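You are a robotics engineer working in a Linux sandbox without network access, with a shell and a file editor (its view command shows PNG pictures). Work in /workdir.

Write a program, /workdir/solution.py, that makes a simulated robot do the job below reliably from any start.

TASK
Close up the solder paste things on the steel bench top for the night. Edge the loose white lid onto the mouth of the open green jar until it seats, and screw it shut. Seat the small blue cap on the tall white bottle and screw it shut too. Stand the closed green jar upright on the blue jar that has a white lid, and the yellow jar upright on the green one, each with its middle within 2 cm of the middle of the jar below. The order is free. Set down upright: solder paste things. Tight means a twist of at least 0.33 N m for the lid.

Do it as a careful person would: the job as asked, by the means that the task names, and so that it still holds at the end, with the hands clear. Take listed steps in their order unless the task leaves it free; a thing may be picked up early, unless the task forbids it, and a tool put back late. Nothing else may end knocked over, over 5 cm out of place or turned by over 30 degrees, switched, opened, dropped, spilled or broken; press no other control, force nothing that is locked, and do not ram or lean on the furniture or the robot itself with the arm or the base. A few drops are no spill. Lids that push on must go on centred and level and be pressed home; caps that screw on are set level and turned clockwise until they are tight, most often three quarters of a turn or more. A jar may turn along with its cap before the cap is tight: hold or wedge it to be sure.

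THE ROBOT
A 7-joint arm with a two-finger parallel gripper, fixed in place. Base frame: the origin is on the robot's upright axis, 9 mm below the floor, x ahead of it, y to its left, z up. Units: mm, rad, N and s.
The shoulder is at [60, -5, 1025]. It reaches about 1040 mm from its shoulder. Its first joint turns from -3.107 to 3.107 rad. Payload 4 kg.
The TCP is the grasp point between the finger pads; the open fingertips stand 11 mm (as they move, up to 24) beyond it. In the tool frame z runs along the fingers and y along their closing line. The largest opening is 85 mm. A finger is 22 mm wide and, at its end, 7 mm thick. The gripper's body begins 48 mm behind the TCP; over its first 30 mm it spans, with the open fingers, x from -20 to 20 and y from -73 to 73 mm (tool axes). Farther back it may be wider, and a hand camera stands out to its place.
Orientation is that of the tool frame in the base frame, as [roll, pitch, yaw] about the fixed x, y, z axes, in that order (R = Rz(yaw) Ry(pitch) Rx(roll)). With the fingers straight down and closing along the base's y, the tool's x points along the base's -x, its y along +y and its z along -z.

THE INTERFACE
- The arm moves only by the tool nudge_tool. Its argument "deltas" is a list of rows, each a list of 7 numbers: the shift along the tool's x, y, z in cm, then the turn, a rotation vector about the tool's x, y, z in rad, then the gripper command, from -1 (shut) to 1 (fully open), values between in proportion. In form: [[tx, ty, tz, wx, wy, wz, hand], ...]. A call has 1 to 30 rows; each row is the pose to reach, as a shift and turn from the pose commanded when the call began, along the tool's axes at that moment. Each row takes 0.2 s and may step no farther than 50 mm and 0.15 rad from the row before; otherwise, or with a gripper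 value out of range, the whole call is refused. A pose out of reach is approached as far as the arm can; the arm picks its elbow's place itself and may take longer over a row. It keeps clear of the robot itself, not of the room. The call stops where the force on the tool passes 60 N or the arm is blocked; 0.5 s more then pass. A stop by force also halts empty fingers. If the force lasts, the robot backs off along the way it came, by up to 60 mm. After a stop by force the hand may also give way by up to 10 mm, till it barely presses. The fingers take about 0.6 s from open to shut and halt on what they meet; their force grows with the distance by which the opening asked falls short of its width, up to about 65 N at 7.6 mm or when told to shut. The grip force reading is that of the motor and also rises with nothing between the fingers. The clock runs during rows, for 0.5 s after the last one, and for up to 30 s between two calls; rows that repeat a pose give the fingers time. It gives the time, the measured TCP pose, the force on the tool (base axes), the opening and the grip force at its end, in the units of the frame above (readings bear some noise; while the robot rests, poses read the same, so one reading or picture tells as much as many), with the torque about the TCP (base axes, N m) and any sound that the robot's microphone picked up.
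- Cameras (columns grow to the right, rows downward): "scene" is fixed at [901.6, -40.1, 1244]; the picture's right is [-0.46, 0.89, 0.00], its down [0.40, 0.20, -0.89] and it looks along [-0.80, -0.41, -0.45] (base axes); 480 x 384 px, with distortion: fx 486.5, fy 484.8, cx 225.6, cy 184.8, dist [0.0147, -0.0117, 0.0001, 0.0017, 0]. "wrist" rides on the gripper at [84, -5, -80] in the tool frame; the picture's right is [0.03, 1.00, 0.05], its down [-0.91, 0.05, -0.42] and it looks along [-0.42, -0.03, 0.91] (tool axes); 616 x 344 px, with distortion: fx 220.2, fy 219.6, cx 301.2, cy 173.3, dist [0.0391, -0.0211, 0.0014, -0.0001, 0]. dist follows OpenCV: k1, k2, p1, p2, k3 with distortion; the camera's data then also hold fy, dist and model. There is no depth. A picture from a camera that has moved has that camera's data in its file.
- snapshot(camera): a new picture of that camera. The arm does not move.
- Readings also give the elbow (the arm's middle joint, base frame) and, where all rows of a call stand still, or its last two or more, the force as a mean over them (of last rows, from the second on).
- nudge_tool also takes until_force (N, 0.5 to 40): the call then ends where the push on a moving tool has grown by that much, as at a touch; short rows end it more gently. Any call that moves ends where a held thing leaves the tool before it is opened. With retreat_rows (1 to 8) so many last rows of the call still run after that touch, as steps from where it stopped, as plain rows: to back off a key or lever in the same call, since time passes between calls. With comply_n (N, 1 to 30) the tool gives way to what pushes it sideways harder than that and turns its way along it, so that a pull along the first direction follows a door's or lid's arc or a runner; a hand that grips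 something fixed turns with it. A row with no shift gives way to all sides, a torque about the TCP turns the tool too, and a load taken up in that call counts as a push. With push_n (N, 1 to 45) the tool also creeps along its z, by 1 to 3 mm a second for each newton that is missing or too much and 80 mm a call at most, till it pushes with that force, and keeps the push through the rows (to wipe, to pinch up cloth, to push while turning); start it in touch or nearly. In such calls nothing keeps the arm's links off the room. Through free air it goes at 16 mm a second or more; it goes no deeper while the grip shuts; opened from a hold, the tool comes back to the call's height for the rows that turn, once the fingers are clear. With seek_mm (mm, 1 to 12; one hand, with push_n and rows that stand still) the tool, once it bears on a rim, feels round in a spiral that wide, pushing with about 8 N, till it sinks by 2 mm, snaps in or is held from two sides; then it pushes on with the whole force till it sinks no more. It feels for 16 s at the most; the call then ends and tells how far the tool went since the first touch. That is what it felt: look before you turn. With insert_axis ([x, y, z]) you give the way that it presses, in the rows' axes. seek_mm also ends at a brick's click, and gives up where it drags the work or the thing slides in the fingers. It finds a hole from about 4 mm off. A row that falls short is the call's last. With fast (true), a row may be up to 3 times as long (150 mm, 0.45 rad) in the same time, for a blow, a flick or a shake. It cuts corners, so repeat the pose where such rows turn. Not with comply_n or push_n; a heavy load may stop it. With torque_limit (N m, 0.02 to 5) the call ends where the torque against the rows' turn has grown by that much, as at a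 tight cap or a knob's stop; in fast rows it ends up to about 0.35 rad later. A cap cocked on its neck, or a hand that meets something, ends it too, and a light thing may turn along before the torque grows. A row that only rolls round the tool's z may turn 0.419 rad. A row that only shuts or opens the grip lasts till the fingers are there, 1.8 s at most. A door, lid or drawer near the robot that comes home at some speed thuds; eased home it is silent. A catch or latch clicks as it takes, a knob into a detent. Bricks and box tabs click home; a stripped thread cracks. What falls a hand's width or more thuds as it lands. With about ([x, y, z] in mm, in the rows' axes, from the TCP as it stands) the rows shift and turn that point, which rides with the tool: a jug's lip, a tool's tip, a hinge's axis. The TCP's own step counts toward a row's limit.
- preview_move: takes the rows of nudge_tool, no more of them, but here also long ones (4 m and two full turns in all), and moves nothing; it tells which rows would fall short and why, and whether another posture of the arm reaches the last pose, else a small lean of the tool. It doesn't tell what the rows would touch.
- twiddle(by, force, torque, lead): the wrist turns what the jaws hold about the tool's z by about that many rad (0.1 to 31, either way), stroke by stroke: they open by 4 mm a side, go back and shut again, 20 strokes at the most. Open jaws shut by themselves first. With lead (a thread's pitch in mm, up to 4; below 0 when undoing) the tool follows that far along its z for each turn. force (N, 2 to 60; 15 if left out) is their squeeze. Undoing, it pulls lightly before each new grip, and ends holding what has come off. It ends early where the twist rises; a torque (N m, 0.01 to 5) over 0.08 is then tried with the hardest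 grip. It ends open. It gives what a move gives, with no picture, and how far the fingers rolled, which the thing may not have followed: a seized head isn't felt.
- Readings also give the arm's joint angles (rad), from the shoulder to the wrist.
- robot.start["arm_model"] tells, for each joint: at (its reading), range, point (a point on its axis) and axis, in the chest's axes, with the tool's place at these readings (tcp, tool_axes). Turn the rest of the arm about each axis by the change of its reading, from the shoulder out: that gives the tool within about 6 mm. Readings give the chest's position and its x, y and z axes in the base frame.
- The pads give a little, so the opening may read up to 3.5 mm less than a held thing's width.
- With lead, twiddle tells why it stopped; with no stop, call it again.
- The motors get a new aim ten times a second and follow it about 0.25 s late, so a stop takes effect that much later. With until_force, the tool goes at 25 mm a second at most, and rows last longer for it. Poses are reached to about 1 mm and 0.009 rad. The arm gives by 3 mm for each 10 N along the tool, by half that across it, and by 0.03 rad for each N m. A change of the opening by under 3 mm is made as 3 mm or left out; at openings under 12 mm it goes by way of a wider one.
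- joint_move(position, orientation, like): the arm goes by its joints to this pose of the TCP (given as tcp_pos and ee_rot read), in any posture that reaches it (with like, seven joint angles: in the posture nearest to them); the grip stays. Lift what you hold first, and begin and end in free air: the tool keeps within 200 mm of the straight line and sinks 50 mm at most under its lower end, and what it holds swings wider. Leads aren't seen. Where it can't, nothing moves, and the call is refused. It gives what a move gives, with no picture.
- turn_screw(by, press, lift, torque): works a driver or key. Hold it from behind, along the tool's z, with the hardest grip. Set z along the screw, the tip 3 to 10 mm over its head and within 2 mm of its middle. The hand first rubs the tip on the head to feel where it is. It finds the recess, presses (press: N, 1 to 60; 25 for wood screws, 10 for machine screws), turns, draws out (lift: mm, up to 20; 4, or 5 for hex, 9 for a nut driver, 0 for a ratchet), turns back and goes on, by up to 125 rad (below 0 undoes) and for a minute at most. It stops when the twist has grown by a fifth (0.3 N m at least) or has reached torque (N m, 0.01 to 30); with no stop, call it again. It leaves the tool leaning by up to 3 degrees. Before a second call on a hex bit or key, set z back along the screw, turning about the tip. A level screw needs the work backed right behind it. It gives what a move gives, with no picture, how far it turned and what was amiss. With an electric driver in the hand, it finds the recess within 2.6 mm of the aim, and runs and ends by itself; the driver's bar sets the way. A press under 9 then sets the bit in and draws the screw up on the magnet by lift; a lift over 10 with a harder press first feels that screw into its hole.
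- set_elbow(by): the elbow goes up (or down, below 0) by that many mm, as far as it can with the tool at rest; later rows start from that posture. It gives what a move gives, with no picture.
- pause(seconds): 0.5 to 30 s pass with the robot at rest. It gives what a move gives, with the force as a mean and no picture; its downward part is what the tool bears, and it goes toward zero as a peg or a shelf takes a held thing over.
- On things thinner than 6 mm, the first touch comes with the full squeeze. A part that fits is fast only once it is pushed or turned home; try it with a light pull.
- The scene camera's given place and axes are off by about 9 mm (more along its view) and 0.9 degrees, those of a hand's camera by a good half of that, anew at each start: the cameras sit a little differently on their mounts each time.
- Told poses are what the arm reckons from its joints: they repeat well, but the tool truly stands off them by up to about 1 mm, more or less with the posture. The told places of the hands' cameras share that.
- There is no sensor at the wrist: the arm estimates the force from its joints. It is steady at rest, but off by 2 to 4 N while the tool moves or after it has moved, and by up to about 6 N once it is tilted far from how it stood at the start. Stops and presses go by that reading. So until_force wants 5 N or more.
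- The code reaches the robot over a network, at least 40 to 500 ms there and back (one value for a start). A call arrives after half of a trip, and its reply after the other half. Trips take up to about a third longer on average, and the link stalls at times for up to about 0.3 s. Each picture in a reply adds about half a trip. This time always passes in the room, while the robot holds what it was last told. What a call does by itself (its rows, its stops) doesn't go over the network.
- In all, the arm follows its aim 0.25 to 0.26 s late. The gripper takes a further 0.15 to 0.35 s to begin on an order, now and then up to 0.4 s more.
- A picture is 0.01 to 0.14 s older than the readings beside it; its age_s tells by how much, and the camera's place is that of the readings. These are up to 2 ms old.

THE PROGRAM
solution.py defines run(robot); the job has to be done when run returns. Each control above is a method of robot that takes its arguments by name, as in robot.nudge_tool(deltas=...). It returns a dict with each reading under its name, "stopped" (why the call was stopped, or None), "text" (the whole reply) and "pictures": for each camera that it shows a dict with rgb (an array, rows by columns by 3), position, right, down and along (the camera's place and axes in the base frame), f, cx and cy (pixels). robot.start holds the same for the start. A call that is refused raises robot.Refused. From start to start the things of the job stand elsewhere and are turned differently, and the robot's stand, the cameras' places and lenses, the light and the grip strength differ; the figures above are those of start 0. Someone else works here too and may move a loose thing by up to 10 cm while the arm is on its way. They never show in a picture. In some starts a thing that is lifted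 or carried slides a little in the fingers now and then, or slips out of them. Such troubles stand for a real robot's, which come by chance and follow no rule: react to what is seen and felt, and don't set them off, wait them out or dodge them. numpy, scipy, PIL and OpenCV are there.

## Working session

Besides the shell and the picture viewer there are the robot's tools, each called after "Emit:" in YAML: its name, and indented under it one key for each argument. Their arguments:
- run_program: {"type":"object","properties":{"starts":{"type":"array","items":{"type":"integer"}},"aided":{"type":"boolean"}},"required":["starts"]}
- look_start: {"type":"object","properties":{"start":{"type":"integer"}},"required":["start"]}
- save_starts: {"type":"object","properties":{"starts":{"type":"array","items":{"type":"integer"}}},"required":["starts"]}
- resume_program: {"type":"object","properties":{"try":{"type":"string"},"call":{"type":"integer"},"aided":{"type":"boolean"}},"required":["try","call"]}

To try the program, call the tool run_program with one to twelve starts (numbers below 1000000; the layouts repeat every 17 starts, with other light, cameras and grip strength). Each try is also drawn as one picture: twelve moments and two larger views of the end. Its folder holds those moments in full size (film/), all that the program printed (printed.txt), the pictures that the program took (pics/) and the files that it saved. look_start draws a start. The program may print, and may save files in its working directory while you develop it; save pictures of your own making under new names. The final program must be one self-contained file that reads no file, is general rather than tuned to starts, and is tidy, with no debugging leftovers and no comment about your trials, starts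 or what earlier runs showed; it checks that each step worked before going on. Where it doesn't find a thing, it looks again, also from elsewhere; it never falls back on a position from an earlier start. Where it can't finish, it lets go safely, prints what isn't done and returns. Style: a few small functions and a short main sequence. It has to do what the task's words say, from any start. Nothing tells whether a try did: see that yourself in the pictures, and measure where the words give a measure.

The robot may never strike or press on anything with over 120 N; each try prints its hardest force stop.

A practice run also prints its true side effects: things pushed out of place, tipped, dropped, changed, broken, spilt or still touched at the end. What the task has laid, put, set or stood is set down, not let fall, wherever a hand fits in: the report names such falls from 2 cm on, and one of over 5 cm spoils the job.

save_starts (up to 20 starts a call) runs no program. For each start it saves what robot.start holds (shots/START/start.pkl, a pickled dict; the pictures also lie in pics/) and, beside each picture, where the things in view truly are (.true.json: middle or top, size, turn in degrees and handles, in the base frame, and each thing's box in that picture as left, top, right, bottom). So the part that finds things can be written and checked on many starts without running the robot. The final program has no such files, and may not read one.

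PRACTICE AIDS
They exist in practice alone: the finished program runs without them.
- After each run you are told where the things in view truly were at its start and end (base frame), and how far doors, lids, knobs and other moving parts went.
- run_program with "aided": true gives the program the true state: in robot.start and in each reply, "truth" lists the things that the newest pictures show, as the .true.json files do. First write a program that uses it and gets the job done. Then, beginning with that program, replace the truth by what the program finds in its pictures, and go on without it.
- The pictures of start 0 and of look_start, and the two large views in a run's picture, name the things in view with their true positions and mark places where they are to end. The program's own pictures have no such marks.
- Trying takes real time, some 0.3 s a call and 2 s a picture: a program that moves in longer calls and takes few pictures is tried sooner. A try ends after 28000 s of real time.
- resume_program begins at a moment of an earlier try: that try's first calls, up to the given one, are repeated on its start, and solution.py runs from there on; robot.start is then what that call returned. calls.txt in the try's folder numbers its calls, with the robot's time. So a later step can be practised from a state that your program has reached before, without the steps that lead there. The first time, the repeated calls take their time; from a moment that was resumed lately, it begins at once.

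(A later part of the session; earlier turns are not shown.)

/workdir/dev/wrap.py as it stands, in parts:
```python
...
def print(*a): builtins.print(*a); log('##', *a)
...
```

```bash
cd /workdir && for r in 040 041; do echo == $r; head -12 runs/${r}_start176/printed.txt | cut -c1-330; ls runs/${r}_start176/pics; done; sed -n 426,462p runs/039_start176/calls.txt; ls runs/039_start176/pics | tail -30; cmp solution.py dev/sol_v8.py && echo restored
```

```text
== 040
{'time_s': 809.9, 'tcp_pos': [261.8, -352.6, 943.7], 'ee_rot': [3.138, 0.0, 1.702], 'force': [-1.1, 0.1, 0.7], 'grip_width': 69.9, 'grasp_force': 2.8, 'stopped': None}
time_s: 809.9
tcp_pos: [261.8, -352.6, 943.7]
ee_rot: [3.138, 0.0, 1.702]
force: [-1.1, 0.1, 0.7]
torque: [0.14, -0.2, -0.13]
grip_width: 69.9
grasp_force: 2.8
joint angles: [-1.213, 0.353, -0.208, 1.789, 0.08, 1.007, 2.676]
elbow: [105.2, -137.1, 1419.9]
joints allow a turn about the tool's z of: [6.283, -1.396]
chest position: [0.1, 0.2, 1024.9]
473_wrist.json
473_wrist.png
474_scene.json
474_scene.png
== 041
{'time_s': 843.4, 'tcp_pos': [263.5, -352.5, 1059.3], 'ee_rot': [-3.142, -0.002, 1.71], 'force': [-0.7, -0.9, 0.0], 'grip_width': 62.5, 'grasp_force': 0.1, 'stopped': 'stopped in row 5: the held thing left the tool; the commanded pose is now the measured one'}
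time_s: 843.4
tcp_pos: [263.5, -352.5, 1059.3]
ee_rot: [-3.142, -0.002, 1.71]
force: [-0.7, -0.9, 0.0]
torque: [0.29, -0.1, -0.11]
grip_width: 62.5
grasp_force: 0.1
joint angles: [-1.208, 0.25, -0.204, 1.532, 0.051, 1.367, 2.71]
elbow: [91.2, -98.1, 1432.9]
joints allow a turn about the tool's z of: [6.283, -0.349]
chest position: [0.1, 0.2, 1024.9]
496_wrist.json
496_wrist.png
497_scene.json
497_scene.png
426 803.2 s nudge_tool
427 803.4 s snapshot
428 806.9 s nudge_tool
429 809.0 s nudge_tool
430 809.9 s nudge_tool
431 811.2 s nudge_tool
432 812.6 s nudge_tool
433 813.5 s nudge_tool
434 814.5 s set_elbow
435 818.6 s nudge_tool
436 819.8 s pause
437 820.0 s snapshot
438 821.2 s nudge_tool
439 825.4 s nudge_tool
440 825.6 s snapshot
441 827.4 s nudge_tool
442 828.6 s pause
443 828.8 s snapshot
444 830.1 s nudge_tool
445 834.2 s nudge_tool
446 835.1 s nudge_tool
447 835.3 s snapshot
448 838.8 s nudge_tool
449 840.8 s nudge_tool
450 841.7 s nudge_tool
451 843.2 s nudge_tool
452 844.3 s nudge_tool
453 845.8 s nudge_tool
454 846.7 s nudge_tool
455 847.7 s set_elbow
456 854.0 s nudge_tool
457 855.2 s pause
458 855.5 s snapshot
459 856.7 s nudge_tool
460 857.9 s pause
461 858.1 s snapshot
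462 859.4 s nudge_tool
457_wrist.json
457_wrist.png
462_wrist.json
462_wrist.png
465_wrist.json
465_wrist.png
468_wrist.json
468_wrist.png
478_wrist.json
478_wrist.png
481_wrist.json
481_wrist.png
484_wrist.json
484_wrist.png
489_wrist.json
489_wrist.png
500_wrist.json
500_wrist.png
503_wrist.json
503_wrist.png
506_wrist.json
506_wrist.png
509_wrist.json
509_wrist.png
512_wrist.json
512_wrist.png
521_wrist.json
521_wrist.png
532_wrist.json
532_wrist.png
restored
```

View /workdir/runs/040_start176/film.png

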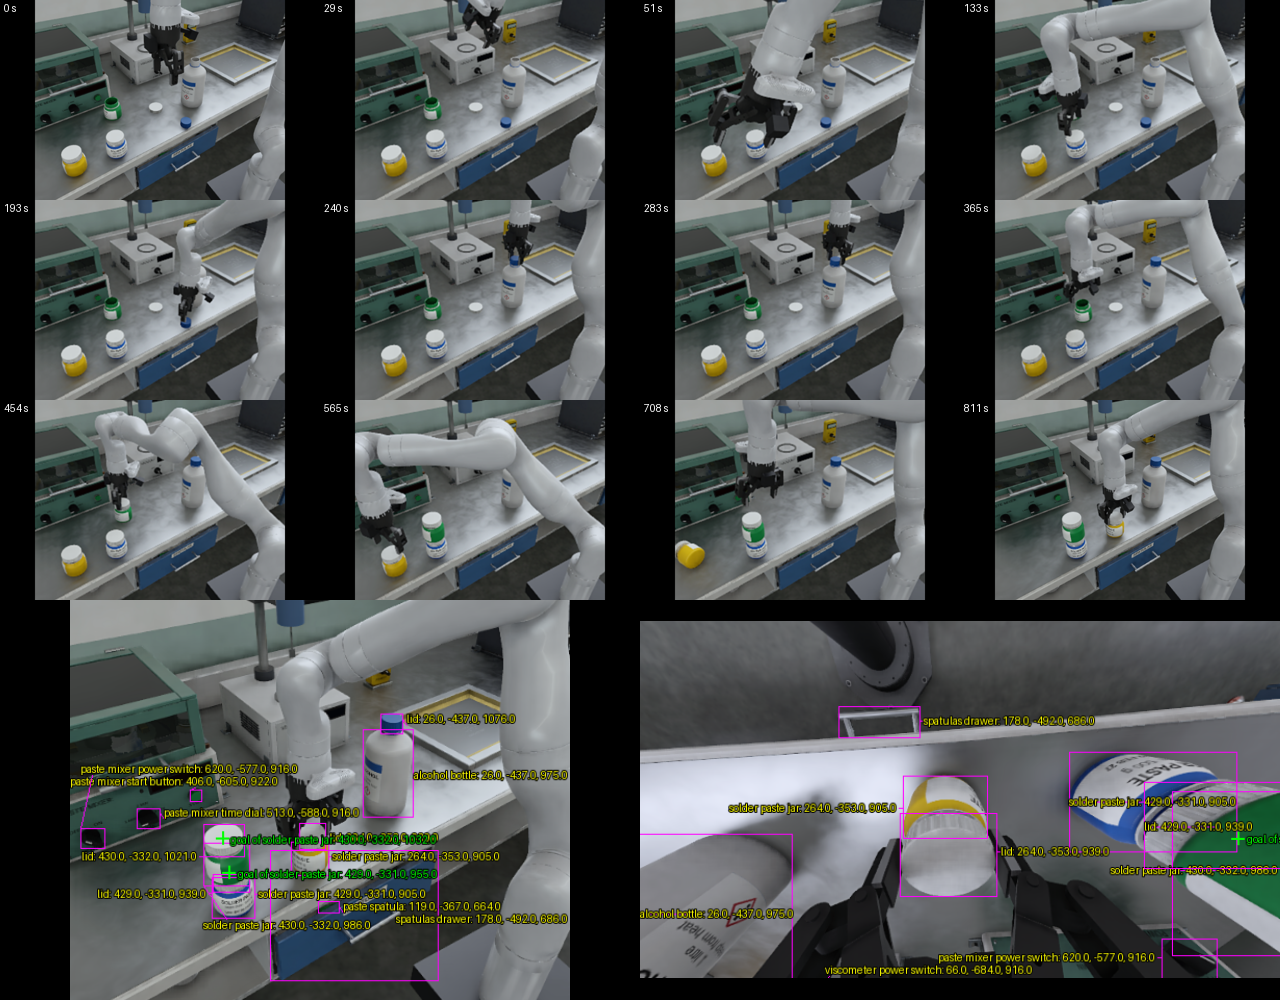

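```bash
cd /workdir && cmp solution.py dev/sol_v8.py && cat > solution.py <<'EOF'
def run(robot):
    r = robot.start
    print({k: r.get(k) for k in ('time_s', 'tcp_pos', 'force', 'grip_width', 'grasp_force', 'stopped')})
EOF
```

```text
(no output)
```

Emit:
resume_program:
  try: "039_start176"
  call: 429

```text
start 176: the program ran to its end; ended at 809 s after 0 calls; force stops 0; side effects: old paste is still touched; picture: runs/042_start176/film.png
truly, at the start (base frame, mm): solder paste jar middle [371.0, -526.0, 905.0], turned 74.0 degrees; alcohol bottle middle [26.0, -441.0, 975.0], turned 114.0 degrees; solder paste jar middle [429.0, -331.0, 905.0], turned -178.0 degrees; solder paste jar middle [574.0, -332.0, 905.0], turned 8.0 degrees; lid middle [429.0, -331.0, 939.0], turned -178.0 degrees; lid middle [135.0, -326.0, 878.0], turned 38.0 degrees; lid middle [574.0, -332.0, 939.0], turned 8.0 degrees; lid middle [195.0, -474.0, 874.0], turned -8.0 degrees
truly, at the end (base frame, mm): solder paste jar middle [430.0, -332.0, 986.0], turned 35.0 degrees; alcohol bottle middle [26.0, -437.0, 975.0], turned 90.0 degrees; solder paste jar middle [429.0, -331.0, 905.0], turned -178.0 degrees; solder paste jar middle [262.0, -353.0, 905.0], turned 99.0 degrees; lid middle [262.0, -353.0, 939.0], turned 99.0 degrees; lid middle [429.0, -331.0, 939.0], turned -178.0 degrees; lid middle [430.0, -332.0, 1021.0], turned 174.0 degrees; paste spatula middle [119.0, -367.0, 664.0], turned -4.0 degrees; spatulas drawer middle [178.0, -492.0, 686.0], slid to 0.0 (shut 0.0, open 392.0); paste mixer start button middle [406.0, -605.0, 922.0], slid to -0.0 (shut 0.0, open 4.0); lid middle [26.0, -437.0, 1076.0], turned 173.0 degrees;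 paste mixer time dial middle [513.0, -588.0, 916.0], turned to -0.0 degrees (shut 0.0, open 180.0); paste mixer power switch middle [620.0, -577.0, 916.0], turned to 0.0 degrees (shut 0.0, open 90.0)
truly, parts that move: viscometer spindle turns from 0 (shut) to 360 (open) degrees: 0 at the start, 0 to 0 on the way, 0 at the end; viscometer power switch turns from 0 (shut) to 90 (open) degrees: 0 at the start, 0 to 0 on the way, 0 at the end; viscometer head slides from 0 (shut) to 60 (open) mm: 0 at the start, 0 to 0 on the way, 0 at the end; paste mixer start button slides from 0 (shut) to 4 (open) mm: -0 at the start, -0 to -0 on the way, -0 at the end; paste mixer time dial turns from 0 (shut) to 180 (open) degrees: -0 at the start, -0 to -0 on the way, -0 at the end; paste mixer lid turns from 0 (shut) to 85 (open) degrees: -0 at the start, -0 to -0 on the way, -0 at the end; paste mixer power switch turns from 0 (shut) to 90 (open) degrees: 0 at the start, 0 to 0 on the way, 0 at the end; spatulas drawer slides from 0 (shut) to 392 (open) mm: 0 at the start, 0 to 0 on the way, 0 at the end
{'time_s': 809.0, 'tcp_pos': [262.2, -352.9, 919.3], 'force': [-0.8, -2.4, 1.5], 'grip_width': 70.7, 'grasp_force': 87.0, 'stopped': None}
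```

```bash
cd /workdir && cp dev/sol_v8.py solution.py && cmp solution.py runs/039_start177/solution.py && echo restored
```

```text
restored
```

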